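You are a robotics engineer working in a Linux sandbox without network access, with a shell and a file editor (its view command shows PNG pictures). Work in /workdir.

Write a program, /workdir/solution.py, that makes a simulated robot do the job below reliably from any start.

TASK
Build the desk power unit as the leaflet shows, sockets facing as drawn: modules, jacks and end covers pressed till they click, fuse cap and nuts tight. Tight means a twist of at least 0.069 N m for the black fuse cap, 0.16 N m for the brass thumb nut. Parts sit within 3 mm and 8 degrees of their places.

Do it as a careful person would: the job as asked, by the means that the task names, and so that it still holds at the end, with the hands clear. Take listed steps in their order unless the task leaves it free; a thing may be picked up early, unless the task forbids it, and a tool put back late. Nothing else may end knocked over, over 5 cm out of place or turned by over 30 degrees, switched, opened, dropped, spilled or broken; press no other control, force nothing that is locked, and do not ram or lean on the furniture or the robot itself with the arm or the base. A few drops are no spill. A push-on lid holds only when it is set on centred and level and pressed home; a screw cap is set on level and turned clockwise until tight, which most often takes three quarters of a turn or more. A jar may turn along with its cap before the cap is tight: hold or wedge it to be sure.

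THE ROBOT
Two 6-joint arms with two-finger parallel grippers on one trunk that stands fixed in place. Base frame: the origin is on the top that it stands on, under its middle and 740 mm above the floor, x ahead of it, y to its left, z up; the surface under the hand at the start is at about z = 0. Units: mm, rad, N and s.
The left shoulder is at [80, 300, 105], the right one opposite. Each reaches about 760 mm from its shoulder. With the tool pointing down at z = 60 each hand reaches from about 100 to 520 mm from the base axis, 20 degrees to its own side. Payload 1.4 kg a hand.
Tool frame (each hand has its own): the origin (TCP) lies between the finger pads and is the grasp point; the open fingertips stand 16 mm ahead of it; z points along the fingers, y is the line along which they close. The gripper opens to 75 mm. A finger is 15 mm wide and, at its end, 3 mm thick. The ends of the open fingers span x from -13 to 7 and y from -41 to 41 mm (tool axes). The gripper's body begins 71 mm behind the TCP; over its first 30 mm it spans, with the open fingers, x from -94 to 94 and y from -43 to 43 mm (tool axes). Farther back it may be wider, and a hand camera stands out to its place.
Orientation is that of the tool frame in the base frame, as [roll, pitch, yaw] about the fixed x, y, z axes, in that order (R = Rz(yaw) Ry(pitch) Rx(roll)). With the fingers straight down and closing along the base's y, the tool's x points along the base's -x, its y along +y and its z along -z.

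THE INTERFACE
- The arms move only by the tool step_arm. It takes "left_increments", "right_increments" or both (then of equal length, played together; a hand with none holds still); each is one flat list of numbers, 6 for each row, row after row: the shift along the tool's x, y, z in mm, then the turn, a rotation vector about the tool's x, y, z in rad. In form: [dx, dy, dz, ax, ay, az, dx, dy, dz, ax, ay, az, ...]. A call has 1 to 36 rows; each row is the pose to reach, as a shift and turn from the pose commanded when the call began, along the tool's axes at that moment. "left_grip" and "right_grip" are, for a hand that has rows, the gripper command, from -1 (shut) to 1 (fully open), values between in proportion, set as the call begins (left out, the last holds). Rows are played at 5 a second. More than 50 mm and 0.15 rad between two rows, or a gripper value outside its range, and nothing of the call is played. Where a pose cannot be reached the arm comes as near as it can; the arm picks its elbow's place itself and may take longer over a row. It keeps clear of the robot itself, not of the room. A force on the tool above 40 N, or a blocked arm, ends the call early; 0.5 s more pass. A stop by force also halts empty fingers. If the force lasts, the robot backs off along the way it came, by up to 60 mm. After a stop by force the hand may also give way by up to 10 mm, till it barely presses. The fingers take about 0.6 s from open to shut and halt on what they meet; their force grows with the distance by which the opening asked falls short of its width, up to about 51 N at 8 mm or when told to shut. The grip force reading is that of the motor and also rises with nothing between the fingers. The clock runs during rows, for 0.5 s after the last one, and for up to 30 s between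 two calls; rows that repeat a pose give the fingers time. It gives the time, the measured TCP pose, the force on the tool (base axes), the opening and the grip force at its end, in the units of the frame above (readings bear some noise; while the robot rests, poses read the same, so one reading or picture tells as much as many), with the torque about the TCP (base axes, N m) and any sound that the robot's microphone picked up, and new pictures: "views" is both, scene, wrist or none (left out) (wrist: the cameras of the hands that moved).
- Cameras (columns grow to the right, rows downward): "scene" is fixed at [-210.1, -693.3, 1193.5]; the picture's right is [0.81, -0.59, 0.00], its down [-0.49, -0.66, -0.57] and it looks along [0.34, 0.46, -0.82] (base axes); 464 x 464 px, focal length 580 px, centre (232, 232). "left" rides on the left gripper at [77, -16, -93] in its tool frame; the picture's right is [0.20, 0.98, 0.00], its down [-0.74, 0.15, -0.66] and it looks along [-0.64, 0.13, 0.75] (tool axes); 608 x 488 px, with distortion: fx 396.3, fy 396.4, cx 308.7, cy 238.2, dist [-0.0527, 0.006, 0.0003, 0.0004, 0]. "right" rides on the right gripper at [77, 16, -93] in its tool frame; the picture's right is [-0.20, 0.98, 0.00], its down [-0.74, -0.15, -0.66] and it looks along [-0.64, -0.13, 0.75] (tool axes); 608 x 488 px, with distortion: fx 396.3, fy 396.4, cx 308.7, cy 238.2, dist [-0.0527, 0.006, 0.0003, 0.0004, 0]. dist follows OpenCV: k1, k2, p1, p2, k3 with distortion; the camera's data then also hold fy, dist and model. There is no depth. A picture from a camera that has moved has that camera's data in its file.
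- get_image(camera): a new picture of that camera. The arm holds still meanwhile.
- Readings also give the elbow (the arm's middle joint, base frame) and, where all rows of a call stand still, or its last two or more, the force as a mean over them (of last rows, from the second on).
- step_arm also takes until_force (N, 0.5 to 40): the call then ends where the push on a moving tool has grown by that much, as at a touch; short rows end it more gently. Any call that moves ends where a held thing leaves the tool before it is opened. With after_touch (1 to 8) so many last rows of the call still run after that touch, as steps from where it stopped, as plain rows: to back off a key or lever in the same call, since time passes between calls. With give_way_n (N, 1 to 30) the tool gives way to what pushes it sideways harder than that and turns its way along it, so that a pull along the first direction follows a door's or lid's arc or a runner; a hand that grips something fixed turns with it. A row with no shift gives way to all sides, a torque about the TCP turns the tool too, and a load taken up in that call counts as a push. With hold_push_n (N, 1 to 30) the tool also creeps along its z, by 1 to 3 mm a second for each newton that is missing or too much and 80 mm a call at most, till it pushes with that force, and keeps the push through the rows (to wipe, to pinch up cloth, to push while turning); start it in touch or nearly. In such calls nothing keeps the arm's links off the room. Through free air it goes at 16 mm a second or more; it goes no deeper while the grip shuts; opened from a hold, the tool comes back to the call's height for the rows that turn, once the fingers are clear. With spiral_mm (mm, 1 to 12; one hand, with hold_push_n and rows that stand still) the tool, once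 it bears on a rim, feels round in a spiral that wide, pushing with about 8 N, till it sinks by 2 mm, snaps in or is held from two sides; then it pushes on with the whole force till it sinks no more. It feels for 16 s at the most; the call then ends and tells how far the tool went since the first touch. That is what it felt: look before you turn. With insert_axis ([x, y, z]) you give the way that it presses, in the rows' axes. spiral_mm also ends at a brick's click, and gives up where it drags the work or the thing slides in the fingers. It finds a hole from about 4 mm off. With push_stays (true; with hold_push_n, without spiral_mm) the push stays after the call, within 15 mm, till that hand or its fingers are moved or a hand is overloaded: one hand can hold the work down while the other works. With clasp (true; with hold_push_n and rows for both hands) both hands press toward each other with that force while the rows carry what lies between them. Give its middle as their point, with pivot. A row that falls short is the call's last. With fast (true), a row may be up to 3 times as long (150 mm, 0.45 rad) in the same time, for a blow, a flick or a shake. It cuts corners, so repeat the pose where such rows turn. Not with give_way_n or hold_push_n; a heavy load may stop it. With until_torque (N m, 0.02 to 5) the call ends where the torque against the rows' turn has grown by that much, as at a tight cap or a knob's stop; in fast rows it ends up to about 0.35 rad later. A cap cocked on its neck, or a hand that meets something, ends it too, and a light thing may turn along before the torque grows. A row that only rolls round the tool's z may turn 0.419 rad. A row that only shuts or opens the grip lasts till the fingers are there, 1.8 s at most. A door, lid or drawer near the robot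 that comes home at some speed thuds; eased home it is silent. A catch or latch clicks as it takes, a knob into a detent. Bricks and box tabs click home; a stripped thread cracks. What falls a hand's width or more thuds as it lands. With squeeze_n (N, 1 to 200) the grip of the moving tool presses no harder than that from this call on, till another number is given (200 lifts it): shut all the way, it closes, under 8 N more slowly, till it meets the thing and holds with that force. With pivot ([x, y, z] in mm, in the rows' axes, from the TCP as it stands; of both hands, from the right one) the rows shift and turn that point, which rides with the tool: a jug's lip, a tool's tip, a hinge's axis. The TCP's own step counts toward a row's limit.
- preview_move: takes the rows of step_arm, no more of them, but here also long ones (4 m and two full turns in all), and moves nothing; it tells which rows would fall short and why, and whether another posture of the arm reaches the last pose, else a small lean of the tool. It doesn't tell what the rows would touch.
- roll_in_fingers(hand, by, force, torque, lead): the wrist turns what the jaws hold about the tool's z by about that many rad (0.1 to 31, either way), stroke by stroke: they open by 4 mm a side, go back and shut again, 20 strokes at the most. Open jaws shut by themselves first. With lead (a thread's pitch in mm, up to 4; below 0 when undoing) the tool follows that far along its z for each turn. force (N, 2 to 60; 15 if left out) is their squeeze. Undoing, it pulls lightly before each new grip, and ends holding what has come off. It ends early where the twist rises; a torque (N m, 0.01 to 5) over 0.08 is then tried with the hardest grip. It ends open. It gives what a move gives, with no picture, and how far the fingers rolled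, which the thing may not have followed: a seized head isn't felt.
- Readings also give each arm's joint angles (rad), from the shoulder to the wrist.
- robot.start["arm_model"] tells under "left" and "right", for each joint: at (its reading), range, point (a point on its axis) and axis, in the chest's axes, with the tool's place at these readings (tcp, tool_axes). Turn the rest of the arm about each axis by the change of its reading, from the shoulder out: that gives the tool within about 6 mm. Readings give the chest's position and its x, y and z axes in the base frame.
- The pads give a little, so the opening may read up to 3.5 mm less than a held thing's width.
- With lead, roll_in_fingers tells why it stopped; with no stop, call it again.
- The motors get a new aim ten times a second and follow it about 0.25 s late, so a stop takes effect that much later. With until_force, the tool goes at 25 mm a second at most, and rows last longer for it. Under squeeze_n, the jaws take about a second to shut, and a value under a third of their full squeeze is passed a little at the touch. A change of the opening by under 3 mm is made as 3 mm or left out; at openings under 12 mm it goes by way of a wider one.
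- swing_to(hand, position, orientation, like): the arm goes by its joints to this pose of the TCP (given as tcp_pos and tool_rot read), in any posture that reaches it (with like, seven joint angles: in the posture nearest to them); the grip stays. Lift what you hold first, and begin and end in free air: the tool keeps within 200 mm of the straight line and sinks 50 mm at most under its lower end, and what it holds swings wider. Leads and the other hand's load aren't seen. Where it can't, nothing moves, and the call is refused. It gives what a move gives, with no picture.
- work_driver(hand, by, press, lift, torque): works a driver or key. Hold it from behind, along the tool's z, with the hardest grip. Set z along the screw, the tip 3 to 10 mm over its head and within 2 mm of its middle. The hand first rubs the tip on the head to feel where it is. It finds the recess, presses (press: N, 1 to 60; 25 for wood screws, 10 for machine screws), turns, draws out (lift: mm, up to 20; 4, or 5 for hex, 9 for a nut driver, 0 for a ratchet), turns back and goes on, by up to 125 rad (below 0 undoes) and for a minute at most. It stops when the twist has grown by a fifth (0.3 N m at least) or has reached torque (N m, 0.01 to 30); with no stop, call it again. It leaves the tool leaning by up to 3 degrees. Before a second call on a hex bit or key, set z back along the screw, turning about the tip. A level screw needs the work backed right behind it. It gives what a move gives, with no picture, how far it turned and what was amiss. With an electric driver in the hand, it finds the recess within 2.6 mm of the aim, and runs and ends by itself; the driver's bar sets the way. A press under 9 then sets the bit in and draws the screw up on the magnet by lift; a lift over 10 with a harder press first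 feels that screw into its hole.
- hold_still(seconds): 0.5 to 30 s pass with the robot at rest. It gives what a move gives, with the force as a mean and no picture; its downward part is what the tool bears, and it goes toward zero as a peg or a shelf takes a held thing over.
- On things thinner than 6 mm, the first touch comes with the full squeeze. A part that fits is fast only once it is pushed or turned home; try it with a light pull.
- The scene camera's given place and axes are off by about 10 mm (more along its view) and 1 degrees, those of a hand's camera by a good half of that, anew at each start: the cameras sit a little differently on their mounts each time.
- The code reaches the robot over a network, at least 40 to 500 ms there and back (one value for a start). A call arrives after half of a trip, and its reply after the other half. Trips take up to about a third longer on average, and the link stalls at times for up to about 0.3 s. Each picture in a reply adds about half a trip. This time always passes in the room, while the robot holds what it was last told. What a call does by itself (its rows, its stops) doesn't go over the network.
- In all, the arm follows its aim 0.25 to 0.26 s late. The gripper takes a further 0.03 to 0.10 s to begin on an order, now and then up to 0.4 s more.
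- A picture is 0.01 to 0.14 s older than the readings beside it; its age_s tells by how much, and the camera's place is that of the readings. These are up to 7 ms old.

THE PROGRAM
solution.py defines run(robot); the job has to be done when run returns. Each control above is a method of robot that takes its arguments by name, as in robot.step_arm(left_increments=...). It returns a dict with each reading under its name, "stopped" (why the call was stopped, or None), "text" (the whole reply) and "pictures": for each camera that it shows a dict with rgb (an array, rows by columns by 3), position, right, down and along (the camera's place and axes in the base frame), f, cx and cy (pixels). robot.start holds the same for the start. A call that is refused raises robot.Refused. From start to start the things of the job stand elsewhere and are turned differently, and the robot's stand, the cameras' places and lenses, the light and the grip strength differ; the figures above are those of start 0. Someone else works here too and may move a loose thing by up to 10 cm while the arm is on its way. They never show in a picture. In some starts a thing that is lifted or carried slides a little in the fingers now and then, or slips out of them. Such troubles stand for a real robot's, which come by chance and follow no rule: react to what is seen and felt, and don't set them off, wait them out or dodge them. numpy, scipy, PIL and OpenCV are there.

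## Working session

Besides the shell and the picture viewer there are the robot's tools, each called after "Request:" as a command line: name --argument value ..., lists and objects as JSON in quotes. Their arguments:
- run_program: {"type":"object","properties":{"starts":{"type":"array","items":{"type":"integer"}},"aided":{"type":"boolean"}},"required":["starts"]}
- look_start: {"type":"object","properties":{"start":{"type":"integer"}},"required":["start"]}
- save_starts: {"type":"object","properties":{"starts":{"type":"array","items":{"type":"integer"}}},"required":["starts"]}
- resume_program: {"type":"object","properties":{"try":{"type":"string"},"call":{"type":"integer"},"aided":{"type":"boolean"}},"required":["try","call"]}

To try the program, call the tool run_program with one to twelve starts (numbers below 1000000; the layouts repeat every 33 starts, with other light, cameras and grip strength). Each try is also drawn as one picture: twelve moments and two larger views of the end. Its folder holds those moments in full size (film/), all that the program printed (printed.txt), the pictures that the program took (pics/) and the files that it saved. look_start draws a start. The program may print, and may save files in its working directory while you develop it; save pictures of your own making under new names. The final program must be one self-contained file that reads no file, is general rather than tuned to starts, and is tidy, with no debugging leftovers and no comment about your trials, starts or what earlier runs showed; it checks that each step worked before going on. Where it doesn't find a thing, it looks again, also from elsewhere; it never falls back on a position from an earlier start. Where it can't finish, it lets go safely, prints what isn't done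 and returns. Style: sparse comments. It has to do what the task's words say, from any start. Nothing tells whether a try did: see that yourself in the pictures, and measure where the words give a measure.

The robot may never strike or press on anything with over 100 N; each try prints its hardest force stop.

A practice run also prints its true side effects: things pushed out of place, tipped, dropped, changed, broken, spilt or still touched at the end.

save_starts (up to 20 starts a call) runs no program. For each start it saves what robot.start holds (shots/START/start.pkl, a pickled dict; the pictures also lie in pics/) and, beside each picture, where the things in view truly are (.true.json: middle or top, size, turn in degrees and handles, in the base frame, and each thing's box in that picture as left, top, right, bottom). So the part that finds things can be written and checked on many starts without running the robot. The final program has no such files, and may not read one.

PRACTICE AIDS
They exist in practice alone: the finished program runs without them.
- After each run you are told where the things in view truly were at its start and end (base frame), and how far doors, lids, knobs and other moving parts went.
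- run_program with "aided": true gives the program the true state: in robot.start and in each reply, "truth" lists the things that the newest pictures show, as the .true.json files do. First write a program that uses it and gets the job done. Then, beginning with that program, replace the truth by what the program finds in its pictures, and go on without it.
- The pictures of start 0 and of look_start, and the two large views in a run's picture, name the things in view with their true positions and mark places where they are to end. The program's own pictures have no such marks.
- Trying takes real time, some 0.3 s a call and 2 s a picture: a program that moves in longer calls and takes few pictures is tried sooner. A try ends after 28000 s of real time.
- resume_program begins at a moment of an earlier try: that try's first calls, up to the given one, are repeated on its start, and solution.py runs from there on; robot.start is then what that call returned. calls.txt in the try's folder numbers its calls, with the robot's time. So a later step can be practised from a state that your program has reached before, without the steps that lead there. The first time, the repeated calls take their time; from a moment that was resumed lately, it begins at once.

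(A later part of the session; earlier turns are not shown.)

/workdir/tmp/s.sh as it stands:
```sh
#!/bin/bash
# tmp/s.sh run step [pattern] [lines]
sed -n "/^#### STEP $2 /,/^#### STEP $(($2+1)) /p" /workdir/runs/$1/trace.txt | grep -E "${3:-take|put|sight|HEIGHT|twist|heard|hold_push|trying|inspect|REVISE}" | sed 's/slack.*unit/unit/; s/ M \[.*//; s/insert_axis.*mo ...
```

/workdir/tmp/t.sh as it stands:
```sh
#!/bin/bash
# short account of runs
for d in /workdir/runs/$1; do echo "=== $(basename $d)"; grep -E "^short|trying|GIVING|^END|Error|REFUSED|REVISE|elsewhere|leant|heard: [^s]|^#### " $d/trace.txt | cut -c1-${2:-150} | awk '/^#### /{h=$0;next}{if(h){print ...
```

```bash
cd /workdir; tar czf bak/src_041.tgz src tmp/*.py; cat src/10_geom.py src/20_shapes.py src/50_calib.py; ./mk; python3 -m pyflakes solution.py 2>&1 | head; awk 'length>125' solution.py | wc -l; awk 'length>130' solution.py | wc -l; wc solution.py
```

```text
"""Builds the desk power unit with two arms and their hand cameras.

The hands survey the top, and every part is found by fitting its edges to the pictures. A part is set down and
taken again until it hangs upright from a hand that reaches its place, and is then guided in by sight.
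"""
import contextlib
import itertools
import re

import cv2
import numpy as np
from scipy import ndimage
from scipy.spatial import ConvexHull
from scipy.spatial.distance import cdist
from scipy.spatial.transform import Rotation

DEG = np.pi / 180
UP = np.array([0., 0, 1])
DOWN = np.diag([-1., 1, -1])


class Failed(Exception):
    """A step did not work out."""


# ---------------------------------------------------------------- geometry

def rot(vector):
    return cv2.Rodrigues(np.array(vector, float))[0]


def rotvec(R):
    return Rotation.from_matrix(R).as_rotvec()


def pose(R=None, p=(0, 0, 0)):
    M = np.eye(4)
    if R is not None:
        M[:3, :3] = R
    M[:3, 3] = p
    return M


def shift(x=0., y=0., z=0.):
    return pose(p=(x, y, z))


def turn(x=0., y=0., z=0.):
    return pose(rot((x, y, z)))


def about(point, M):
    return shift(*point) @ M @ shift(*-np.array(point))


def inv(M):
    return pose(M[:3, :3].T, -M[:3, :3].T @ M[:3, 3])


def apply(M, points):
    return np.asarray(points, float) @ M[:3, :3].T + M[:3, 3]


def from_twist(t):
    return pose(rot(t[3:]), t[:3])


def to_twist(M):
    return np.r_[M[:3, 3], rotvec(M[:3, :3])]


def adjoint(M):
    A = np.zeros((6, 6))
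    A[:3, :3] = A[3:, 3:] = M[:3, :3]
    A[:3, 3:] = np.cross(M[:3, 3], M[:3, :3].T).T
    return A


def norm(v):
    return np.linalg.norm(v, axis=-1)


def unit(v):
    return v / np.maximum(norm(v), 1e-9)[..., None]


def outside(beyond):
    """The distance from a box, given how far beyond its faces a point lies along each axis."""
    return norm(np.maximum(beyond, 0)) + np.minimum(beyond.max(-1), 0)


def between(A, B, share):
    return pose(A[:3, :3] @ rot(rotvec(A[:3, :3].T @ B[:3, :3]) * share), A[:3, 3] + (B[:3, 3] - A[:3, 3]) * share)


def apart(A, B, lever=30.):
    return norm(to_twist(inv(A) @ B) * (1, 1, 1, lever, lever, lever))


def nearest(poses, M):
    return int(np.argmin([apart(other, M, 200) for other in poses]))


def disc(radius):
    return cv2.getStructuringElement(cv2.MORPH_ELLIPSE, (2 * radius + 1, 2 * radius + 1))


def grid(*axes):
    return np.stack(np.meshgrid(*axes, indexing='ij'), -1).astype(float)


# ---------------------------------------------------------------- kinematics

BASES = {'left': np.array([60., 300, 105]), 'right': np.array([60., -300, 105])}
SHOULDER, UPPER_ARM, FOREARM, WRIST, BEND = 20., 264., 252.24, 74., 0.2402
WRIST_TO_TCP = np.array([44., 0, 166.3])
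LIMITS = np.array([[-2.58, -1.536, 0.44, -1.536, -1.536, -2.059], [2.58, 2.059, 3.054, 1.536, 1.536, 2.059]])


def links(side, q):
    """Frames of the six joints, then of the tool."""
    steps = (shift(*BASES[side]) @ turn(z=q[0]), shift(SHOULDER) @ turn(y=q[1]),
             shift(z=UPPER_ARM) @ turn(y=q[2] - BEND), shift(z=FOREARM) @ turn(y=q[3] + BEND - np.pi),
             shift(z=-WRIST) @ turn(x=q[4]), turn(z=q[5]), pose(DOWN, DOWN @ WRIST_TO_TCP))
    return list(itertools.accumulate(steps, np.matmul))


def forward(side, q):
    """Tool poses for one or many sets of joint angles."""
    q = np.asarray(q, float)
    a = q.reshape(-1, 6).T
    fore, pitch = a[1] + a[2] - BEND, a[1] + a[2] + a[3] - np.pi
    r = SHOULDER + UPPER_ARM * np.sin(a[1]) + FOREARM * np.sin(fore) - WRIST * np.sin(pitch)
    z = UPPER_ARM * np.cos(a[1]) + FOREARM * np.cos(fore) - WRIST * np.cos(pitch)
    R = Rotation.from_euler('ZYX', np.c_[a[0], pitch, a[4]]) * Rotation.from_rotvec(np.outer(a[5], UP))
    M = np.tile(np.eye(4), (len(r), 1, 1))
    M[:, :3, :3] = R.as_matrix() @ DOWN
    M[:, :3, 3] = BASES[side] + np.c_[r * np.cos(a[0]), r * np.sin(a[0]), z] + M[:, :3, :3] @ WRIST_TO_TCP
    return M.reshape(q.shape[:-1] + (4, 4))


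def inverse(side, M):
    """Joint angles for one or many tool poses, and how far inside their limits they lie."""
    R = M[..., :3, :3]
    w = M[..., :3, 3] - R @ WRIST_TO_TCP - BASES[side]
    R = R @ DOWN
    yaw = np.arctan2(w[..., 1], w[..., 0])
    c, s = np.cos(yaw)[..., None], np.sin(yaw)[..., None]
    out, across = c * R[..., 0, :] + s * R[..., 1, :], c * R[..., 1, :] - s * R[..., 0, :]
    pitch = np.arctan2(out[..., 2], R[..., 2, 2])
    r = norm(w[..., :2]) - SHOULDER + WRIST * np.sin(pitch)
    z = w[..., 2] + WRIST * np.cos(pitch)
    elbow = np.arccos(np.clip((r * r + z * z - UPPER_ARM ** 2 - FOREARM ** 2) / (2 * UPPER_ARM * FOREARM), -1, 1))
    lift = np.arctan2(r, z) - np.arctan2(FOREARM * np.sin(elbow), UPPER_ARM + FOREARM * np.cos(elbow))
    q = np.stack([yaw, lift, elbow + BEND, pitch + np.pi - lift - elbow - BEND,
                  -np.arcsin(np.clip(across[..., 2], -1, 1)), np.arctan2(across[..., 0], across[..., 1])], -1)
    return q, np.minimum(q - LIMITS[0], LIMITS[1] - q).min(-1)


# ---------------------------------------------------------------- shapes

COLOURS = dict(top=(105, 130, 115), finger=(52, 52, 52), black=(38, 38, 38), hole=(18, 18, 18), slate=(58, 59, 62),
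               white=(195, 195, 188), grey=(105, 107, 110), metal=(135, 136, 138), red=(165, 35, 30),
               yellow=(195, 165, 25), blue=(35, 70, 160), green=(35, 130, 50), orange=(200, 110, 30),
               purple=(110, 50, 145), brass=(140, 110, 20), wood=(165, 120, 70))
PAINTS = list(COLOURS)
PALETTE = np.array(list(COLOURS.values()), float)


def square(hx, hy, z, x=0., y=0.):
    return np.array([[x - hx, y - hy, z], [x + hx, y - hy, z], [x + hx, y + hy, z], [x - hx, y + hy, z]], float)


def circle(r, z, x=0., y=0., n=12):
    a = np.arange(n) * 2 * np.pi / n
    r = r * (1 + (np.pi / n) ** 2 / 3)
    return np.c_[x + r * np.cos(a), y + r * np.sin(a), np.full(n, float(z))]


def box(colour, hx, hy, z0, z1, x=0., y=0., chamfer=0.):
    foot = [square(hx - chamfer, hy - chamfer, z0, x, y)] if chamfer else []
    return colour, foot + [square(hx, hy, z0 + chamfer, x, y), square(hx, hy, z1, x, y)]


def turned(colour, profile, x=0.):
    return colour, [circle(r, z, x) for r, z in profile]


def facing(polygon):
    return unit(np.cross(polygon, np.roll(polygon, -1, 0)).sum(0))


class Shape:
    """Convex solids, each a stack of rings, with flat marks for holes and labels."""

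    def __init__(self, solids, marks=()):
        self.solids = [np.vstack(rings) for _, rings in solids]
        self.marks = [(PAINTS.index(colour), ring, facing(ring)) for colour, ring in marks]
        faces, paints, edges, self.starts = [], [], [], []
        for colour, rings in solids:
            first, n, last = len(faces), len(rings[0]), len(rings) - 1
            self.starts.append(first)
            faces += [rings[0][::-1], rings[-1]]
            for k, i in itertools.product(range(last + 1), range(n)):
                j, side = (i + 1) % n, first + 2 + k * n
                edges.append((rings[k][i], rings[k][j], side - n + i if k else first,
                              side + i if k < last else first + 1, False))
                if k < last:
                    faces.append(np.array([rings[k][i], rings[k][j], rings[k + 1][j], rings[k + 1][i]]))
                    edges.append((rings[k][j], rings[k + 1][j], side + i, side + j, n > 4))
            paints += [PAINTS.index(colour)] * (len(faces) - first)
        self.normals = np.array([facing(f) for f in faces])
        self.offsets = np.array([n @ f.mean(0) for n, f in zip(self.normals, faces)])
        self.paints = np.array(paints)
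        self.owner = np.searchsorted(self.starts, np.arange(len(faces)), 'right') - 1
        for _, ring, normal in self.marks:
            host = int(np.argmax(self.normals @ normal))
            edges += [(a, b, host, host, False) for a, b in zip(ring, np.roll(ring, -1, 0))]
        self.a, self.b, self.face_a, self.face_b, self.smooth = (np.array(column) for column in zip(*edges))
        self.points = np.vstack(self.solids)
        self.low, self.high = self.points.min(0), self.points.max(0)
        self.centre = (self.low + self.high) / 2
        self.radius = norm(self.points - self.centre).max()

    def cast(self, eye, rays):
        """Distance, face normal and paint where each ray first meets the shape."""
        slope = rays @ self.normals.T
        t = (self.offsets - self.normals @ eye) / np.where(np.abs(slope) < 1e-9, 1e-9, slope)
        enter = np.where(slope < 0, t, -1e9)
        near = np.maximum.reduceat(enter, self.starts, 1)
        near[(near > np.minimum.reduceat(np.where(slope < 0, 1e9, t), self.starts, 1)) | (near < 0)] = np.inf
        solid, distance = near.argmin(1), near.min(1)
        face = np.where(self.owner == solid[:, None], enter, -2e9).argmax(1)
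        paint, hit = self.paints[face], eye + rays * np.minimum(distance, 1e6)[:, None]
        for colour, ring, normal in self.marks:
            inward = np.cross(normal, np.roll(ring, -1, 0) - ring)
            inside = (hit @ inward.T > (ring * inward).sum(1)).all(1)
            paint[inside & (np.abs((hit - ring[0]) @ normal) < 0.01)] = colour
        return distance, self.normals[face], paint


# ---------------------------------------------------------------- calibration

def seat_camera(arm, shots, views):
    """Finds how the camera sits on the hand from pictures of the fingers; shots are pairs of picture and opening."""
    def attempt(start):
        seat.value = np.r_[start, 0, 0, 0]
        for view, _ in scenes:
            view.update()
        for reach in 36, 18, 9, 4:
            traces = [Trace(view, body, pair, spacing=9.) for view, pair in scenes for body in pair]
            for t in traces:
                t.keep(t.contrast.any(1) & (t.points[:, 2] > -38))
                t.search(reach)
            refine(traces, np.geomspace(reach / 2, max(reach / 7, 0.7), 5))
        return np.mean([t.support() for t in traces]), inv(tool) @ scenes[0][0].pose

    seat, tool = Unknown(6), pose(DOWN, (0, 0, 300))
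    scenes = [(View(picture, tool @ arm.mount), [Body(FINGERS[s], tool @ shift(y=s * gap / 2)) for s in BOTH])
              for picture, gap in shots]
    for view, _ in scenes:
        view.free(np.diag([3.3, 3.3, 7.3, 0.008, 0.008, 0.008]), seat)
    tries = []
    for start in [(0, 0, 0), *np.eye(3)[::-1] * 1.5, *np.eye(3)[::-1] * -1.5]:
        tries.append(attempt(start))
        if tries[-1][0] > 0.85:
            break
    mount = max(tries, key=lambda pair: pair[0])[1]
    for view in views:
        view.hand = [(shape, inv(mount) @ arm.mount @ at) for shape, at in view.hand]
    arm.mount = mount


def match_blobs(views):
    """A first calibration: turns the views till like blobs fall on the same spots of the top."""
    found = [b for view in views for b in blobs(view, view.labels) if b.alone > 0.9 and b.size > 16]
    unknowns = list(dict.fromkeys(view.terms[0][0] for view in views))
    pairs = [(i, j) for (i, a), (j, b) in itertools.combinations(enumerate(found), 2)
             if a.view is not b.view and 0.7 < a.size / b.size < 1.4
             and np.abs(a.shares - b.shares)[LIGHT + 1:].sum() < 0.5 and norm(a.spot - b.spot) < 90]
    if len(pairs) < 4:
        return
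    one, other = np.array(pairs).T
    size = len(unknowns[0].value)
    for blur in np.geomspace(30, 3, 10):
        spots, J = np.array([b.spot for b in found]), np.zeros((len(found), 3, size * len(unknowns)))
        for b, spot, slope in zip(found, spots, J):
            (unknown, play), ray = b.view.terms[0], spot - b.view.eye
            first = size * unknowns.index(unknown)
            slope[:, first:first + size] = (np.eye(3) - np.outer(ray, UP) / ray[2]) @ (
                adjoint(shift(*-spot) @ b.view.pose) @ play)[:3]
        miss, J = (spots[one] - spots[other])[:, :2], (J[one] - J[other])[:, :2]
        weighted = J * (0.3 / blur ** 2 / (1 + (norm(miss) / blur / 1.5) ** 2) ** 2)[:, None, None]
        values = np.concatenate([u.value for u in unknowns])
        values -= np.linalg.solve(np.eye(len(values)) + np.tensordot(weighted, J, ([0, 1], [0, 1])),
                                  values + np.tensordot(miss, weighted))
        for u, value in zip(unknowns, values.reshape(-1, size)):
            u.value = value
        for view in views:
            view.update()


python3.13: No module named pyflakes
12
1
  2304  14096 116807 solution.py
```

```bash
cd /workdir; rm -rf runs/0{0,1}*/pics runs/0{0,1}*/film; rm -f tmp/stop; ./mk x7
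```

```text
(no output)
```

Request:
run_program --starts '[330,332,333,334,335,339,342,347,348,355,358,360]'

```text
start 330: the program ran to its end; ended at 2412 s after 798 calls; force stops 0; side effects: none; picture: runs/042_start330/film.png
truly, at the start (base frame, mm): cartridge fuse middle [472.0, -238.0, 21.0], turned -91.0 degrees; fascia frame middle [376.0, 0.0, 9.0], turned -91.0 degrees; black switch module middle [479.0, 264.0, 11.0], turned -90.0 degrees; white socket module middle [253.0, 318.0, 20.0], turned -103.0 degrees; white socket module middle [358.0, 303.0, 20.0], turned -104.0 degrees; white socket module middle [345.0, 383.0, 20.0], turned -95.0 degrees; red socket module middle [474.0, 52.0, 20.0], turned -62.0 degrees; grey charger module middle [289.0, 504.0, 11.0], turned 1.0 degrees; black data module middle [315.0, -392.0, 20.0], turned -72.0 degrees; blue number module middle [624.0, -284.0, 11.0], turned 178.0 degrees; blue data jack middle [291.0, -300.0, 7.0], turned -26.0 degrees; green data jack middle [236.0, -412.0, 7.0], turned 172.0 degrees; orange data jack middle [419.0, -474.0, 7.0], turned 120.0 degrees; purple data jack middle [387.0, -279.0, 7.0], turned 28.0 degrees; black fuse cap middle [476.0, -430.0, 10.0], turned -59.0 degrees; brass thumb nut middle [546.0, -319.0, 7.0], turned -98.0 degrees
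truly, at the end (base frame, mm): fascia frame middle [283.0, -2.0, 37.0], turned -90.0 degrees; black switch module middle [283.0, 167.0, 28.0], turned -91.0 degrees; yellow fuse module middle [283.0, 144.0, 29.0], turned 90.0 degrees; white socket module middle [283.0, 20.0, 26.0], turned -91.0 degrees; white socket module middle [283.0, 110.0, 26.0], turned -91.0 degrees; white socket module middle [283.0, 65.0, 26.0], turned -90.0 degrees; red socket module middle [283.0, -25.0, 26.0], turned -91.0 degrees; grey charger module middle [283.0, -58.0, 26.0], turned 90.0 degrees; black data module middle [284.0, -115.0, 26.0], turned -90.0 degrees; blue number module middle [284.0, -171.0, 26.0], turned -90.0 degrees; blue data jack middle [283.0, -84.0, 42.0], turned -88.0 degrees; green data jack middle [283.0, -105.0, 42.0], turned -89.0 degrees; orange data jack middle [284.0, -126.0, 42.0], turned 90.0 degrees; purple data jack middle [284.0, -147.0, 42.0], turned -87.0 degrees; black fuse cap middle [283.0, 144.0, 56.0], turned -69.0 degrees; brass thumb nut middle [284.0, -200.0, 52.0], turned 120.0 degrees

start 332: the program ran to its end; ended at 2063 s after 740 calls; force stops 0; side effects: none; picture: runs/042_start332/film.png
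truly, at the start (base frame, mm): cartridge fuse middle [444.0, -178.0, 21.0], turned -97.0 degrees; fascia frame middle [368.0, 42.0, 9.0], turned -91.0 degrees; black switch module middle [568.0, 368.0, 11.0], turned -107.0 degrees; yellow fuse module middle [154.0, 289.0, 23.0], turned -70.0 degrees; white socket module middle [184.0, 432.0, 20.0], turned -93.0 degrees; white socket module middle [392.0, 343.0, 20.0], turned -93.0 degrees; white socket module middle [337.0, 410.0, 20.0], turned -111.0 degrees; red socket module middle [474.0, 222.0, 20.0], turned -64.0 degrees; grey charger module middle [413.0, 581.0, 11.0], turned 148.0 degrees; black data module middle [618.0, -379.0, 20.0], turned 155.0 degrees; blue number module middle [376.0, -267.0, 11.0], turned -87.0 degrees; blue data jack middle [262.0, -390.0, 7.0], turned 108.0 degrees; green data jack middle [284.0, -293.0, 7.0], turned 112.0 degrees; orange data jack middle [518.0, -207.0, 7.0], turned 38.0 degrees; purple data jack middle [354.0, -423.0, 7.0], turned 96.0 degrees; black fuse cap middle [444.0, -343.0, 10.0], turned -98.0 degrees
truly, at the end (base frame, mm): fascia frame middle [284.0, 49.0, 37.0], turned -90.0 degrees; white socket module middle [284.0, 70.0, 26.0], turned -91.0 degrees; white socket module middle [284.0, 160.0, 26.0], turned -91.0 degrees; white socket module middle [284.0, 115.0, 26.0], turned -90.0 degrees; blue number module middle [284.0, -121.0, 26.0], turned -89.0 degrees; black fuse cap middle [283.0, 194.0, 56.0], turned -86.0 degrees; brass thumb nut middle [284.0, -150.0, 52.0], turned -156.0 degrees; black end cover middle [284.0, -175.0, 26.0], turned 90.0 degrees; brass thumb nut middle [283.0, 245.0, 52.0], turned 134.0 degrees; black end cover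 middle [283.0, 271.0, 26.0], turned -90.0 degrees; drilled wooden block middle [445.0, -178.0, 8.0], turned -97.0 degrees; power unit housing middle [284.0, 48.0, 27.0], turned -90.0 degrees; green plug middle [310.0, -598.0, 6.0], turned -90.0 degrees; green patch lead middle [188.0, -615.0, 3.0]; green plug middle [310.0, -632.0, 6.0], turned -90.0 degrees; red plug middle [310.0, -671.0, 6.0], turned -90.0 degrees

start 333: the program ran to its end; ended at 2152 s after 775 calls; force stops 0; side effects: none; picture: runs/042_start333/film.png
truly, at the start (base frame, mm): cartridge fuse middle [537.0, -167.0, 21.0], turned -92.0 degrees; fascia frame middle [385.0, 60.0, 9.0], turned 88.0 degrees; black switch module middle [477.0, 169.0, 11.0], turned 136.0 degrees; yellow fuse module middle [203.0, 347.0, 23.0], turned -61.0 degrees; white socket module middle [363.0, 327.0, 20.0], turned -14.0 degrees; white socket module middle [340.0, 482.0, 20.0], turned -67.0 degrees; red socket module middle [530.0, 367.0, 20.0], turned -19.0 degrees; grey charger module middle [339.0, 597.0, 11.0], turned 116.0 degrees; black data module middle [320.0, -356.0, 20.0], turned 2.0 degrees; blue number module middle [153.0, -112.0, 11.0], turned -60.0 degrees; blue data jack middle [584.0, -263.0, 7.0], turned -150.0 degrees; orange data jack middle [468.0, -61.0, 7.0], turned -8.0 degrees; purple data jack middle [144.0, 73.0, 7.0], turned -16.0 degrees; black fuse cap middle [241.0, -263.0, 10.0], turned -135.0 degrees; brass thumb nut middle [411.0, -241.0, 7.0], turned -6.0 degrees; black end cover middle [313.0, 392.0, 20.0], turned -62.0 degrees
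truly, at the end (base frame, mm): fascia frame middle [283.0, 97.0, 37.0], turned 90.0 degrees; black switch module middle [282.0, 266.0, 28.0], turned 90.0 degrees; yellow fuse module middle [283.0, 244.0, 29.0], turned -91.0 degrees; white socket module middle [283.0, 120.0, 26.0], turned -90.0 degrees; white socket module middle [283.0, 210.0, 26.0], turned -90.0 degrees; white socket module middle [283.0, 165.0, 26.0], turned -90.0 degrees; red socket module middle [283.0, 75.0, 26.0], turned -90.0 degrees; grey charger module middle [283.0, 41.0, 26.0], turned 90.0 degrees; black data module middle [284.0, -15.0, 26.0], turned -90.0 degrees; blue number module middle [284.0, -71.0, 27.0], turned -89.0 degrees; blue data jack middle [284.0, 16.0, 42.0], turned 91.0 degrees; green data jack middle [284.0, -5.0, 42.0], turned 90.0 degrees; orange data jack middle [284.0, -26.0, 42.0], turned 89.0 degrees; purple data jack middle [284.0, -47.0, 42.0], turned -89.0 degrees; black fuse cap middle [282.0, 244.0, 56.0], turned -63.0 degrees; brass thumb nut middle [282.0, 295.0, 52.0], turned 74.0 degrees

start 334: the program ran to its end; ended at 2560 s after 817 calls; force stops 0; side effects: none; picture: runs/042_start334/film.png
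truly, at the start (base frame, mm): cartridge fuse middle [474.0, -132.0, 21.0], turned -83.0 degrees; fascia frame middle [381.0, 77.0, 9.0], turned -86.0 degrees; black switch module middle [171.0, 317.0, 11.0], turned -13.0 degrees; yellow fuse module middle [110.0, 502.0, 11.0], turned 151.0 degrees; white socket module middle [307.0, 616.0, 20.0], turned -110.0 degrees; white socket module middle [456.0, 356.0, 20.0], turned -125.0 degrees; white socket module middle [309.0, 488.0, 20.0], turned 102.0 degrees; red socket module middle [554.0, 426.0, 20.0], turned 59.0 degrees; grey charger module middle [382.0, 647.0, 11.0], turned -145.0 degrees; black data module middle [143.0, -115.0, 20.0], turned 103.0 degrees; blue number module middle [527.0, -236.0, 11.0], turned -158.0 degrees; blue data jack middle [565.0, -303.0, 7.0], turned -174.0 degrees; green data jack middle [118.0, -24.0, 7.0], turned -127.0 degrees; orange data jack middle [170.0, -258.0, 7.0], turned -2.0 degrees; black end cover middle [443.0, 461.0, 9.0], turned -59.0 degrees; brass thumb nut middle [482.0, 126.0, 7.0], turned 170.0 degrees
truly, at the end (base frame, mm): fascia frame middle [284.0, 147.0, 37.0], turned -90.0 degrees; black switch module middle [283.0, 317.0, 28.0], turned 90.0 degrees; yellow fuse module middle [283.0, 294.0, 29.0], turned 89.0 degrees; white socket module middle [283.0, 215.0, 26.0], turned -91.0 degrees; white socket module middle [283.0, 260.0, 26.0], turned -90.0 degrees; white socket module middle [283.0, 170.0, 26.0], turned -91.0 degrees; red socket module middle [283.0, 125.0, 26.0], turned -91.0 degrees; grey charger module middle [284.0, 92.0, 26.0], turned 90.0 degrees; black data module middle [284.0, 36.0, 26.0], turned -90.0 degrees; blue number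 module middle [284.0, -21.0, 26.0], turned -90.0 degrees; blue data jack middle [284.0, 67.0, 42.0], turned 90.0 degrees; black fuse cap middle [283.0, 294.0, 56.0], turned -29.0 degrees; brass thumb nut middle [284.0, -50.0, 52.0], turned -60.0 degrees; black end cover middle [283.0, 371.0, 26.0], turned 91.0 degrees; brass thumb nut middle [283.0, 345.0, 52.0], turned 68.0 degrees; black end cover middle [284.0, -75.0, 26.0], turned 91.0 degrees

start 335: the program ran to its end; ended at 1846 s after 666 calls; force stops 0; side effects: none; picture: runs/042_start335/film.png
truly, at the start (base frame, mm): cartridge fuse middle [526.0, -274.0, 21.0], turned -106.0 degrees; fascia frame middle [454.0, 1.0, 9.0], turned 87.0 degrees; black switch module middle [194.0, 253.0, 22.0], turned -81.0 degrees; yellow fuse module middle [254.0, 328.0, 23.0], turned -78.0 degrees; white socket module middle [200.0, 469.0, 20.0], turned -84.0 degrees; white socket module middle [382.0, 270.0, 20.0], turned -71.0 degrees; white socket module middle [273.0, 424.0, 20.0], turned -79.0 degrees; red socket module middle [502.0, 274.0, 20.0], turned 21.0 degrees; grey charger module middle [324.0, 511.0, 11.0], turned -9.0 degrees; black data module middle [173.0, -107.0, 20.0], turned -66.0 degrees; blue number module middle [298.0, -288.0, 11.0], turned 155.0 degrees; blue data jack middle [232.0, -308.0, 7.0], turned -94.0 degrees; green data jack middle [383.0, -359.0, 7.0], turned -8.0 degrees; orange data jack middle [223.0, -255.0, 7.0], turned 101.0 degrees; purple data jack middle [360.0, -167.0, 7.0], turned 38.0 degrees; black fuse cap middle [279.0, -378.0, 10.0], turned -142.0 degrees
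truly, at the end (base frame, mm): fascia frame middle [283.0, -3.0, 37.0], turned 90.0 degrees; red socket module middle [283.0, -25.0, 26.0], turned -90.0 degrees; grey charger module middle [283.0, -58.0, 26.0], turned 90.0 degrees; black data module middle [283.0, -115.0, 26.0], turned -90.0 degrees; blue number module middle [283.0, -171.0, 26.0], turned -89.0 degrees; blue data jack middle [283.0, -84.0, 42.0], turned -91.0 degrees; green data jack middle [283.0, -105.0, 42.0], turned -90.0 degrees; orange data jack middle [283.0, -126.0, 42.0], turned -89.0 degrees; purple data jack middle [283.0, -147.0, 42.0], turned 90.0 degrees; black end cover middle [282.0, 221.0, 26.0], turned -90.0 degrees; brass thumb nut middle [283.0, -200.0, 52.0], turned -110.0 degrees; black end cover middle [283.0, -225.0, 26.0], turned 90.0 degrees; drilled wooden block middle [527.0, -273.0, 8.0], turned -106.0 degrees; power unit housing middle [283.0, -2.0, 27.0], turned -90.0 degrees; green patch lead middle [188.0, -665.0, 3.0]

start 339: the program ran to its end; ended at 3088 s after 1070 calls; force stops 0; side effects: none; picture: runs/042_start339/film.png
truly, at the start (base frame, mm): fascia frame middle [292.0, 78.0, 9.0], turned -95.0 degrees; black switch module middle [395.0, 267.0, 11.0], turned -21.0 degrees; yellow fuse module middle [203.0, 462.0, 23.0], turned -83.0 degrees; white socket module middle [124.0, 570.0, 20.0], turned -96.0 degrees; white socket module middle [484.0, 365.0, 20.0], turned -22.0 degrees; white socket module middle [273.0, 347.0, 20.0], turned -104.0 degrees; red socket module middle [365.0, 376.0, 20.0], turned -75.0 degrees; grey charger module middle [393.0, 591.0, 11.0], turned -20.0 degrees; black data module middle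 [304.0, -411.0, 20.0], turned -134.0 degrees; blue data jack middle [373.0, -251.0, 7.0], turned -13.0 degrees; green data jack middle [70.0, -62.0, 7.0], turned -157.0 degrees; orange data jack middle [-31.0, -120.0, 7.0], turned -162.0 degrees; purple data jack middle [147.0, -344.0, 7.0], turned 136.0 degrees; brass thumb nut middle [379.0, 115.0, 7.0], turned 141.0 degrees; black end cover middle [400.0, 434.0, 20.0], turned -96.0 degrees; brass thumb nut middle [231.0, -248.0, 7.0], turned -90.0 degrees
truly, at the end (base frame, mm): fascia frame middle [183.0, 97.0, 37.0], turned -90.0 degrees; black switch module middle [182.0, 267.0, 28.0], turned -90.0 degrees; yellow fuse module middle [182.0, 244.0, 29.0], turned 89.0 degrees; white socket module middle [182.0, 166.0, 26.0], turned -90.0 degrees; white socket module middle [183.0, 121.0, 26.0], turned -90.0 degrees; white socket module middle [182.0, 211.0, 26.0], turned -90.0 degrees; red socket module middle [183.0, 76.0, 26.0], turned -90.0 degrees; grey charger module middle [183.0, 42.0, 26.0], turned 90.0 degrees; black data module middle [184.0, -15.0, 26.0], turned -90.0 degrees; blue number module middle [184.0, -71.0, 26.0], turned -89.0 degrees; blue data jack middle [183.0, 17.0, 42.0], turned -89.0 degrees; green data jack middle [184.0, -4.0, 42.0], turned 88.0 degrees; orange data jack middle [184.0, -25.0, 42.0], turned 90.0 degrees; purple data jack middle [184.0, -46.0, 42.0], turned -90.0 degrees; black fuse cap middle [182.0, 244.0, 56.0], turned -116.0 degrees; brass thumb nut middle [181.0, 296.0, 52.0], turned 6.0 degrees

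start 342: the program ran to its end; ended at 1893 s after 724 calls; force stops 0; side effects: none; picture: runs/042_start342/film.png
truly, at the start (base frame, mm): cartridge fuse middle [463.0, -393.0, 21.0], turned -56.0 degrees; fascia frame middle [372.0, -49.0, 9.0], turned -87.0 degrees; black switch module middle [468.0, 119.0, 11.0], turned -16.0 degrees; yellow fuse module middle [229.0, 236.0, 23.0], turned -109.0 degrees; white socket module middle [214.0, 423.0, 20.0], turned -107.0 degrees; white socket module middle [345.0, 223.0, 20.0], turned -100.0 degrees; white socket module middle [328.0, 301.0, 20.0], turned -77.0 degrees; red socket module middle [444.0, 236.0, 20.0], turned -49.0 degrees; grey charger module middle [296.0, 415.0, 20.0], turned -79.0 degrees; black data module middle [196.0, -528.0, 20.0], turned -115.0 degrees; blue number module middle [137.0, -186.0, 11.0], turned -72.0 degrees; blue data jack middle [260.0, -443.0, 7.0], turned 139.0 degrees; green data jack middle [463.0, -238.0, 7.0], turned -141.0 degrees; orange data jack middle [530.0, -294.0, 7.0], turned -104.0 degrees; purple data jack middle [165.0, -290.0, 7.0], turned -9.0 degrees; black fuse cap middle [433.0, -492.0, 10.0], turned 176.0 degrees
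truly, at the end (base frame, mm): fascia frame middle [283.0, -52.0, 37.0], turned -90.0 degrees; black switch module middle [283.0, 117.0, 28.0], turned 90.0 degrees; yellow fuse module middle [283.0, 94.0, 29.0], turned -91.0 degrees; white socket module middle [283.0, -29.0, 26.0], turned -90.0 degrees; white socket module middle [283.0, 61.0, 26.0], turned -90.0 degrees; white socket module middle [283.0, 16.0, 26.0], turned -90.0 degrees; red socket module middle [284.0, -74.0, 26.0], turned -90.0 degrees; grey charger module middle [284.0, -108.0, 26.0], turned -90.0 degrees; black data module middle [284.0, -165.0, 26.0], turned -90.0 degrees; blue number module middle [284.0, -221.0, 26.0], turned -89.0 degrees; green data jack middle [284.0, -154.0, 42.0], turned 90.0 degrees; orange data jack middle [284.0, -175.0, 42.0], turned 90.0 degrees; purple data jack middle [284.0, -196.0, 42.0], turned 90.0 degrees; black fuse cap middle [283.0, 94.0, 56.0], turned -85.0 degrees; brass thumb nut middle [283.0, 146.0, 52.0], turned -6.0 degrees; black end cover middle [284.0, -275.0, 26.0], turned 89.0 degrees

start 347: the program ran to its end; ended at 2334 s after 853 calls; force stops 0; side effects: none; picture: runs/042_start347/film.png
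truly, at the start (base frame, mm): cartridge fuse middle [484.0, -204.0, 21.0], turned -87.0 degrees; fascia frame middle [426.0, 57.0, 9.0], turned -87.0 degrees; black switch module middle [189.0, 293.0, 11.0], turned -160.0 degrees; yellow fuse module middle [189.0, 364.0, 23.0], turned -114.0 degrees; white socket module middle [246.0, 461.0, 20.0], turned -118.0 degrees; white socket module middle [362.0, 346.0, 20.0], turned -83.0 degrees; white socket module middle [359.0, 441.0, 20.0], turned -82.0 degrees; red socket module middle [473.0, 330.0, 20.0], turned -85.0 degrees; grey charger module middle [456.0, 474.0, 20.0], turned -97.0 degrees; black data module middle [516.0, -352.0, 20.0], turned 26.0 degrees; blue number module middle [395.0, -440.0, 11.0], turned -172.0 degrees; blue data jack middle [74.0, -139.0, 7.0], turned 49.0 degrees; green data jack middle [430.0, -238.0, 7.0], turned -151.0 degrees; orange data jack middle [327.0, -306.0, 7.0], turned 172.0 degrees; black fuse cap middle [235.0, -277.0, 10.0], turned -139.0 degrees; brass thumb nut middle [302.0, -219.0, 7.0], turned -129.0 degrees
truly, at the end (base frame, mm): fascia frame middle [284.0, 49.0, 37.0], turned -90.0 degrees; black switch module middle [284.0, 217.0, 28.0], turned 90.0 degrees; yellow fuse module middle [284.0, 194.0, 29.0], turned 89.0 degrees; white socket module middle [284.0, 160.0, 26.0], turned -91.0 degrees; white socket module middle [284.0, 115.0, 26.0], turned -91.0 degrees; black data module middle [284.0, -65.0, 26.0], turned -90.0 degrees; blue number module middle [283.0, -121.0, 26.0], turned -89.0 degrees; orange data jack middle [284.0, -76.0, 42.0], turned 90.0 degrees; purple data jack middle [284.0, -97.0, 42.0], turned 90.0 degrees; black fuse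 cap middle [284.0, 194.0, 56.0], turned -142.0 degrees; brass thumb nut middle [283.0, -150.0, 52.0], turned 90.0 degrees; black end cover middle [283.0, -175.0, 26.0], turned 90.0 degrees; brass thumb nut middle [284.0, 245.0, 52.0], turned -84.0 degrees; black end cover middle [284.0, 271.0, 26.0], turned -90.0 degrees; drilled wooden block middle [486.0, -203.0, 8.0], turned -86.0 degrees; power unit housing middle [284.0, 48.0, 27.0], turned -90.0 degrees

start 348: the program ran to its end; ended at 2298 s after 788 calls; force stops 0; side effects: none; picture: runs/042_start348/film.png
truly, at the start (base frame, mm): cartridge fuse middle [459.0, -430.0, 21.0], turned -95.0 degrees; fascia frame middle [403.0, -148.0, 9.0], turned -87.0 degrees; black switch module middle [128.0, -15.0, 11.0], turned 117.0 degrees; yellow fuse module middle [287.0, 195.0, 23.0], turned -93.0 degrees; white socket module middle [253.0, 265.0, 20.0], turned -61.0 degrees; white socket module middle [235.0, 139.0, 20.0], turned -85.0 degrees; white socket module middle [364.0, 135.0, 20.0], turned -120.0 degrees; red socket module middle [493.0, -54.0, 20.0], turned 13.0 degrees; grey charger module middle [275.0, 385.0, 11.0], turned -50.0 degrees; black data module middle [232.0, -471.0, 20.0], turned -96.0 degrees; blue number module middle [601.0, -425.0, 11.0], turned 92.0 degrees; blue data jack middle [82.0, -467.0, 7.0], turned 97.0 degrees; green data jack middle [144.0, -454.0, 7.0], turned 8.0 degrees; orange data jack middle [488.0, -330.0, 7.0], turned -130.0 degrees; purple data jack middle [120.0, -363.0, 7.0], turned -144.0 degrees; black fuse cap middle [364.0, -504.0, 10.0], turned -101.0 degrees
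truly, at the end (base frame, mm): fascia frame middle [283.0, -153.0, 37.0], turned -90.0 degrees; white socket module middle [283.0, -39.0, 26.0], turned -90.0 degrees; white socket module middle [283.0, -129.0, 26.0], turned -89.0 degrees; white socket module middle [283.0, -84.0, 26.0], turned -90.0 degrees; red socket module middle [283.0, -174.0, 26.0], turned -89.0 degrees; grey charger module middle [283.0, -208.0, 26.0], turned 89.0 degrees; black data module middle [283.0, -264.0, 26.0], turned -90.0 degrees; blue number module middle [283.0, -321.0, 26.0], turned 90.0 degrees; blue data jack middle [283.0, -232.0, 42.0], turned 91.0 degrees; green data jack middle [283.0, -253.0, 42.0], turned 91.0 degrees; orange data jack middle [283.0, -274.0, 42.0], turned 90.0 degrees; purple data jack middle [283.0, -295.0, 42.0], turned 90.0 degrees; brass thumb nut middle [283.0, -349.0, 52.0], turned -26.0 degrees; black end cover middle [283.0, 71.0, 26.0], turned 90.0 degrees; black end cover middle [283.0, -375.0, 26.0], turned 90.0 degrees; power unit housing middle [283.0, -152.0, 27.0], turned -90.0 degrees

start 355: the program ran to its end; ended at 2311 s after 726 calls; force stops 0; side effects: none; picture: runs/042_start355/film.png
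truly, at the start (base frame, mm): fascia frame middle [400.0, 141.0, 9.0], turned 88.0 degrees; black switch module middle [487.0, 300.0, 11.0], turned -61.0 degrees; yellow fuse module middle [310.0, 545.0, 23.0], turned -78.0 degrees; white socket module middle [148.0, 519.0, 20.0], turned -87.0 degrees; white socket module middle [283.0, 442.0, 20.0], turned -87.0 degrees; red socket module middle [483.0, 401.0, 20.0], turned 17.0 degrees; black data module middle [125.0, 67.0, 20.0], turned -119.0 degrees; blue number module middle [590.0, -298.0, 11.0], turned 81.0 degrees; green data jack middle [504.0, -211.0, 7.0], turned 104.0 degrees; orange data jack middle [302.0, -308.0, 7.0], turned -3.0 degrees; purple data jack middle [107.0, -25.0, 7.0], turned -12.0 degrees; brass thumb nut middle [405.0, -129.0, 7.0], turned 46.0 degrees; black end cover middle [396.0, 458.0, 9.0], turned -32.0 degrees; brass thumb nut middle [308.0, -238.0, 7.0], turned -69.0 degrees; black end cover middle [385.0, 672.0, 9.0], turned -7.0 degrees; power unit housing middle [284.0, 148.0, 27.0], turned -90.0 degrees
truly, at the end (base frame, mm): fascia frame middle [284.0, 147.0, 37.0], turned 90.0 degrees; black switch module middle [283.0, 317.0, 28.0], turned -90.0 degrees; yellow fuse module middle [284.0, 294.0, 29.0], turned 89.0 degrees; white socket module middle [284.0, 216.0, 26.0], turned -90.0 degrees; white socket module middle [284.0, 261.0, 26.0], turned -91.0 degrees; white socket module middle [284.0, 171.0, 26.0], turned -91.0 degrees; red socket module middle [284.0, 126.0, 26.0], turned -90.0 degrees; black data module middle [284.0, 35.0, 26.0], turned -90.0 degrees; blue number module middle [284.0, -21.0, 26.0], turned 90.0 degrees; black fuse cap middle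 [283.0, 294.0, 56.0], turned -165.0 degrees; black end cover middle [283.0, 371.0, 26.0], turned -90.0 degrees; brass thumb nut middle [283.0, 346.0, 52.0], turned -5.0 degrees; black end cover middle [284.0, -75.0, 26.0], turned -90.0 degrees; power unit housing middle [284.0, 148.0, 27.0], turned -90.0 degrees; green plug middle [310.0, -498.0, 6.0], turned -90.0 degrees; green patch lead middle [188.0, -515.0, 3.0]

start 358: the program ran to its end; ended at 2014 s after 719 calls; force stops 0; side effects: none; picture: runs/042_start358/film.png
truly, at the start (base frame, mm): cartridge fuse middle [404.0, -402.0, 21.0], turned -70.0 degrees; fascia frame middle [453.0, -115.0, 9.0], turned -83.0 degrees; black switch module middle [203.0, -173.0, 11.0], turned -180.0 degrees; yellow fuse module middle [262.0, 285.0, 23.0], turned -93.0 degrees; white socket module middle [194.0, 353.0, 20.0], turned -63.0 degrees; white socket module middle [358.0, 154.0, 20.0], turned -167.0 degrees; white socket module middle [245.0, 170.0, 20.0], turned -90.0 degrees; red socket module middle [502.0, 175.0, 20.0], turned 135.0 degrees; grey charger module middle [319.0, 354.0, 11.0], turned 118.0 degrees; black data module middle [328.0, -409.0, 20.0], turned -92.0 degrees; blue number module middle [537.0, -462.0, 11.0], turned -40.0 degrees; blue data jack middle [402.0, -558.0, 7.0], turned 81.0 degrees; green data jack middle [447.0, -529.0, 7.0], turned 83.0 degrees; orange data jack middle [162.0, -272.0, 7.0], turned -150.0 degrees; purple data jack middle [612.0, -357.0, 7.0], turned -105.0 degrees; black fuse cap middle [57.0, -505.0, 10.0], turned -167.0 degrees
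truly, at the end (base frame, mm): fascia frame middle [284.0, -103.0, 37.0], turned -90.0 degrees; yellow fuse module middle [284.0, 44.0, 29.0], turned -91.0 degrees; white socket module middle [284.0, -80.0, 26.0], turned -90.0 degrees; white socket module middle [284.0, -35.0, 26.0], turned -90.0 degrees; white socket module middle [284.0, 10.0, 26.0], turned -91.0 degrees; red socket module middle [284.0, -125.0, 26.0], turned -89.0 degrees; grey charger module middle [284.0, -158.0, 26.0], turned -89.0 degrees; black data module middle [284.0, -214.0, 26.0], turned -90.0 degrees; blue number module middle [284.0, -271.0, 26.0], turned 90.0 degrees; blue data jack middle [284.0, -183.0, 42.0], turned -90.0 degrees; green data jack middle [284.0, -204.0, 42.0], turned 90.0 degrees; orange data jack middle [284.0, -225.0, 42.0], turned 89.0 degrees; purple data jack middle [284.0, -246.0, 42.0], turned 90.0 degrees; black fuse cap middle [284.0, 44.0, 56.0], turned -152.0 degrees; brass thumb nut middle [284.0, -300.0, 52.0], turned 94.0 degrees; black end cover middle [284.0, -325.0, 26.0], turned 90.0 degrees

start 360: the program ran to its end; ended at 2197 s after 738 calls; force stops 0; side effects: none; picture: runs/042_start360/film.png
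truly, at the start (base frame, mm): cartridge fuse middle [452.0, -282.0, 21.0], turned -94.0 degrees; fascia frame middle [364.0, 12.0, 9.0], turned -91.0 degrees; black switch module middle [140.0, 47.0, 11.0], turned 45.0 degrees; yellow fuse module middle [227.0, 555.0, 11.0], turned -88.0 degrees; white socket module middle [238.0, 379.0, 20.0], turned -96.0 degrees; white socket module middle [309.0, 326.0, 20.0], turned -111.0 degrees; white socket module middle [350.0, 445.0, 20.0], turned -80.0 degrees; red socket module middle [458.0, 248.0, 20.0], turned 107.0 degrees; grey charger module middle [305.0, 520.0, 11.0], turned -125.0 degrees; black data module middle [353.0, -279.0, 20.0], turned 87.0 degrees; blue number module middle [165.0, -286.0, 11.0], turned 23.0 degrees; blue data jack middle [242.0, -365.0, 7.0], turned -67.0 degrees; green data jack middle [544.0, -265.0, 7.0], turned -52.0 degrees; orange data jack middle [65.0, -74.0, 7.0], turned -133.0 degrees; purple data jack middle [195.0, 109.0, 7.0], turned 93.0 degrees; black fuse cap middle [454.0, -429.0, 10.0], turned -22.0 degrees
truly, at the end (base frame, mm): fascia frame middle [282.0, 47.0, 37.0], turned -90.0 degrees; black switch module middle [282.0, 217.0, 28.0], turned 90.0 degrees; yellow fuse module middle [282.0, 194.0, 29.0], turned -89.0 degrees; white socket module middle [282.0, 115.0, 26.0], turned -91.0 degrees; white socket module middle [282.0, 70.0, 26.0], turned -90.0 degrees; white socket module middle [282.0, 160.0, 26.0], turned -91.0 degrees; red socket module middle [283.0, 25.0, 26.0], turned -91.0 degrees; black data module middle [283.0, -65.0, 26.0], turned -90.0 degrees; blue number module middle [283.0, -121.0, 26.0], turned -89.0 degrees; purple data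 jack middle [283.0, -97.0, 42.0], turned -90.0 degrees; black fuse cap middle [282.0, 194.0, 56.0], turned -22.0 degrees; brass thumb nut middle [282.0, 245.0, 52.0], turned -92.0 degrees; black end cover middle [283.0, -175.0, 26.0], turned 90.0 degrees; brass thumb nut middle [283.0, -150.0, 52.0], turned -135.0 degrees; black end cover middle [282.0, 271.0, 26.0], turned -90.0 degrees; drilled wooden block middle [453.0, -282.0, 8.0], turned -94.0 degrees
```

```bash
cd /workdir; cat tmp/u.sh; tmp/u.sh '042*' | cut -c1-170 | head -120
```

```text
#!/bin/bash
/workdir/tmp/t.sh "$1" ${2:-130} | grep -v "REVISE\|forced drop\|again: the held thing left\|heard: thud\|^short" | awk '/^####/{h=$0;next}{if(h && $0 !~ /^END|^===/){print h};h="";print}' | uniq -c | sed 's/^ *1 //'
=== 042_start330
#### STEP 8 number module
trying again: no hand can bring the number module to its place
END built 20 t=2411.7
=== 042_start332
END built 20 t=2063.1
=== 042_start333
END built 20 t=2151.9
=== 042_start334
#### STEP 6 charger module
trying again: stopped in row 5 (left hand): the held thing left the tool; the commanded pose is now the measured one
#### STEP 18 end cover
trying again: stopped in row 27 (left hand): the held thing left the tool; the commanded pose is now the measured one
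trying again: stopped in row 6 (left hand): the held thing left the tool; the commanded pose is now the measured one
END built 20 t=2559.6
=== 042_start335
END built 20 t=1845.7
=== 042_start339
#### STEP 15 fascia frame
trying again: stopped in row 6 (left hand): the held thing left the tool; the commanded pose is now the measured one
trying again: the fascia frame does not go in
#### STEP 17 thumb nut
trying again: stopped in row 5 (right hand): the held thing left the tool; the commanded pose is now the measured one
      6 trying again: the thumb nut is not in its place
END built 20 t=3087.5
=== 042_start342
#### STEP 6 charger module
trying again: the charger module is not in the fingers as it should be
END built 20 t=1892.7
=== 042_start347
#### STEP 7 data module
trying again: stopped in row 6 (right hand): the held thing left the tool; the commanded pose is now the measured one
#### STEP 12 purple jack
trying again: stopped in row 10 (right hand): the held thing left the tool; the commanded pose is now the measured one
END built 20 t=2333.7
=== 042_start348
#### STEP 12 purple jack
      2 trying again: the right hand fell short
END built 20 t=2298.0
=== 042_start355
END built 20 t=2311.0
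=== 042_start358
#### STEP 11 orange jack
trying again: stopped in row 16 (right hand): the held thing left the tool; the commanded pose is now the measured one
END built 20 t=2013.6
=== 042_start360
END built 20 t=2197.0
```

```bash
cd /workdir; tmp/s.sh 042_start339 17 "take|put|sight|HEIGHT|twist|heard|trying|inspect|REVISE" 75 150
```

```text
 take thumb nut at [ 229. -248. 7.] up 1.0 right tilt 0 w 25 cost 0.0 via []
 698 inspect thumb nut True [-0. -0. 0. 0. 0. 0.06] thumb nut 0.87
 [702] heard: thud | stopped in row 5 (right hand): the held thing left the tool; the commanded pose is now the measured one
trying again: stopped in row 5 (right hand): the held thing left the tool; the commanded pose is now the measured one
 704 REVISE -wooden block[ 307. -264. 8.] +thumb nut[ 291. -256. 7.]
 take thumb nut at [ 291. -256. 7.] up 1.0 right tilt 0 w 25 cost 0.0 via []
 705 inspect thumb nut True [-0.01 0.01 0. 0. 0. 2.21] thumb nut 1.0
 705 REVISE +wooden block[ 334. -264. 8.]
 710 sight [-0.1 -0.3 23.6] tilt [-0.1 0.6]
 711 sight [ 0.4 -1.6 10.9] tilt [-0.1 0.2]
 712 sight [-0.1 0. 11. ] tilt [-0.1 -0.2]
 717 sight [ 0.6 -0.3 5. ] tilt [-0.2 -0.1]
 718 twist arc 248 tq 0.10 turned -206 False
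 719 sight [-1.9 -0.9 4.3] tilt [0.5 0.4]
 721 sight [-0.9 -0.3 16. ] tilt [-0.3 0.6]
 722 sight [ 1.2 0.9 11.7] tilt [0. 0.1]
 727 sight [ 0.2 -0.4 4.8] tilt [0.2 0.1]
 728 twist arc 248 tq 0.10 turned -206 False
 729 sight [-2.9 -0.7 3.7] tilt [0.3 0.3]
 731 sight [-0.7 -0.5 15.7] tilt [-0.3 0.5]
 732 sight [-1. 1. 11.4] tilt [ 0. -0.1]
 735 sight [-0.9 -0.8 4. ] tilt [ 0.1 -0.1]
 736 twist arc 248 tq 0.10 turned -206 False
 737 sight [-2. -1. 3.7] tilt [0.4 0.2]
 739 sight [-2.1 -0.8 16.4] tilt [-0.1 0.5]
 740 sight [-0.1 0.1 11.6] tilt [-0.1 0.1]
 743 sight [-0.5 -0. 4.5] tilt [0. 0.]
 744 twist arc 248 tq 0.10 turned -206 False
 745 sight [-1.5 -1.2 3.8] tilt [0.3 0.4]
 747 sight [-0.7 -0.9 15.9] tilt [-0. 0.5]
 748 sight [ 0.6 0.3 10.9] tilt [-0.1 0.1]
 754 sight [0.6 1.2 5.7] tilt [ 0. -0.2]
 755 twist arc 248 tq 0.10 turned -206 False
 756 sight [-1.3 -0.3 3.7] tilt [0.3 0.1]
 758 HEIGHT thumb nut -4.0 sup 0.81 unit 0.91 [183. 98.6 -89.7]
 759 HEIGHT thumb nut -4.0 sup 0.79 unit 0.90 [182.8 98.7 -89.8]
 762 twist arc 248 tq 0.10 turned -206 False
trying again: the thumb nut is not in its place
 take thumb nut at [ 184. -100. 48.] up 1.0 right tilt -0 w 25 cost 0.6 via []
 767 inspect thumb nut True [ 0.03 -0. 0. -0.04 -0.02 2.01] thumb nut 1.1
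 771 sight [-0.1 0.3 25.7] tilt [-0.4 0.8]
 772 sight [ 0.4 -0.4 11.1] tilt [-0. 0.3]
 777 sight [-0.5 -0.7 4.6] tilt [-0.1 0. ]
 778 twist arc 248 tq 0.10 turned -206 False
 779 sight [-1.2 -0.4 3.5] tilt [0.2 0.3]
 781 HEIGHT thumb nut -4.3 sup 0.79 unit 0.90 [183.2 98.7 -89.7]
trying again: the thumb nut is not in its place
 take thumb nut at [184. -98. 48.] up 1.0 left tilt 0 w 25 cost 0.8 via []
 786 inspect thumb nut True [-0.04 -0.03 -0. -0.06 0. 2.51] thumb nut 1.01
 790 sight [-0.5 0.5 23. ] tilt [0.1 0.2]
 791 sight [ 0.2 -0.5 11.4] tilt [ 0.1 -0.1]
 795 sight [ 0.3 -0.6 6.1] tilt [ 0. -0.1]
 796 twist arc 64 tq 0.10 turned -44 False
 797 sight [0.7 1.9 3.8] tilt [0.1 0.4]
 799 sight [ 1.5 0.3 16.9] tilt [ 0.2 -0.3]
 800 sight [ 0.8 -0.7 10.3] tilt [ 0.2 -0. ]
 805 sight [1.2 1.2 6.4] tilt [-0. -0.1]
 806 twist arc 64 tq 0.10 turned -45 False
 807 sight [0.9 1.5 4.3] tilt [-0.5 0.5]
trying again: the thumb nut is not in its place
 take thumb nut at [ 187. -102. 54.] up 0.9 right tilt 30 w 25 cost 0.4 via []
 811 inspect thumb nut True [-0.02 -0.02 0. -0.08 0.09 0.2 ] thumb nut 0.95
 815 sight [ 0.9 0.5 24.7] tilt [-0.3 0.6]
 816 sight [ 1. 0.6 11.7] tilt [ 0.1 -0.1]
 822 sight [ 0.1 -0.4 4.7] tilt [-0. -0.2]
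 823 twist arc 248 tq 0.10 turned -207 False
 824 sight [-0.8 -0.6 3.2] tilt [0.3 0.2]
 826 HEIGHT thumb nut -4.4 sup 0.78 unit 0.89 [182.8 99.1 -89.8]
 827 HEIGHT thumb nut -3.8 sup 0.78 unit 0.90 [182.6 99.1 -89.8]
 830 twist arc 248 tq 0.10 turned -206 False
 832 HEIGHT thumb nut -1.4 sup 0.46 unit 0.90 [182.8 99. -89.8]
 835 twist arc 248 tq 0.10 turned -207 False
trying again: the thumb nut is not in its place
 take thumb nut at [182. -98. 47.] up 1.0 right tilt -3 w 25 cost 4.8 via [[440.0, -300.0]]
 840 inspect thumb nut True [-0.06 0.05 0.01 0.13 0.07 0.67] thumb nut 0.98
```

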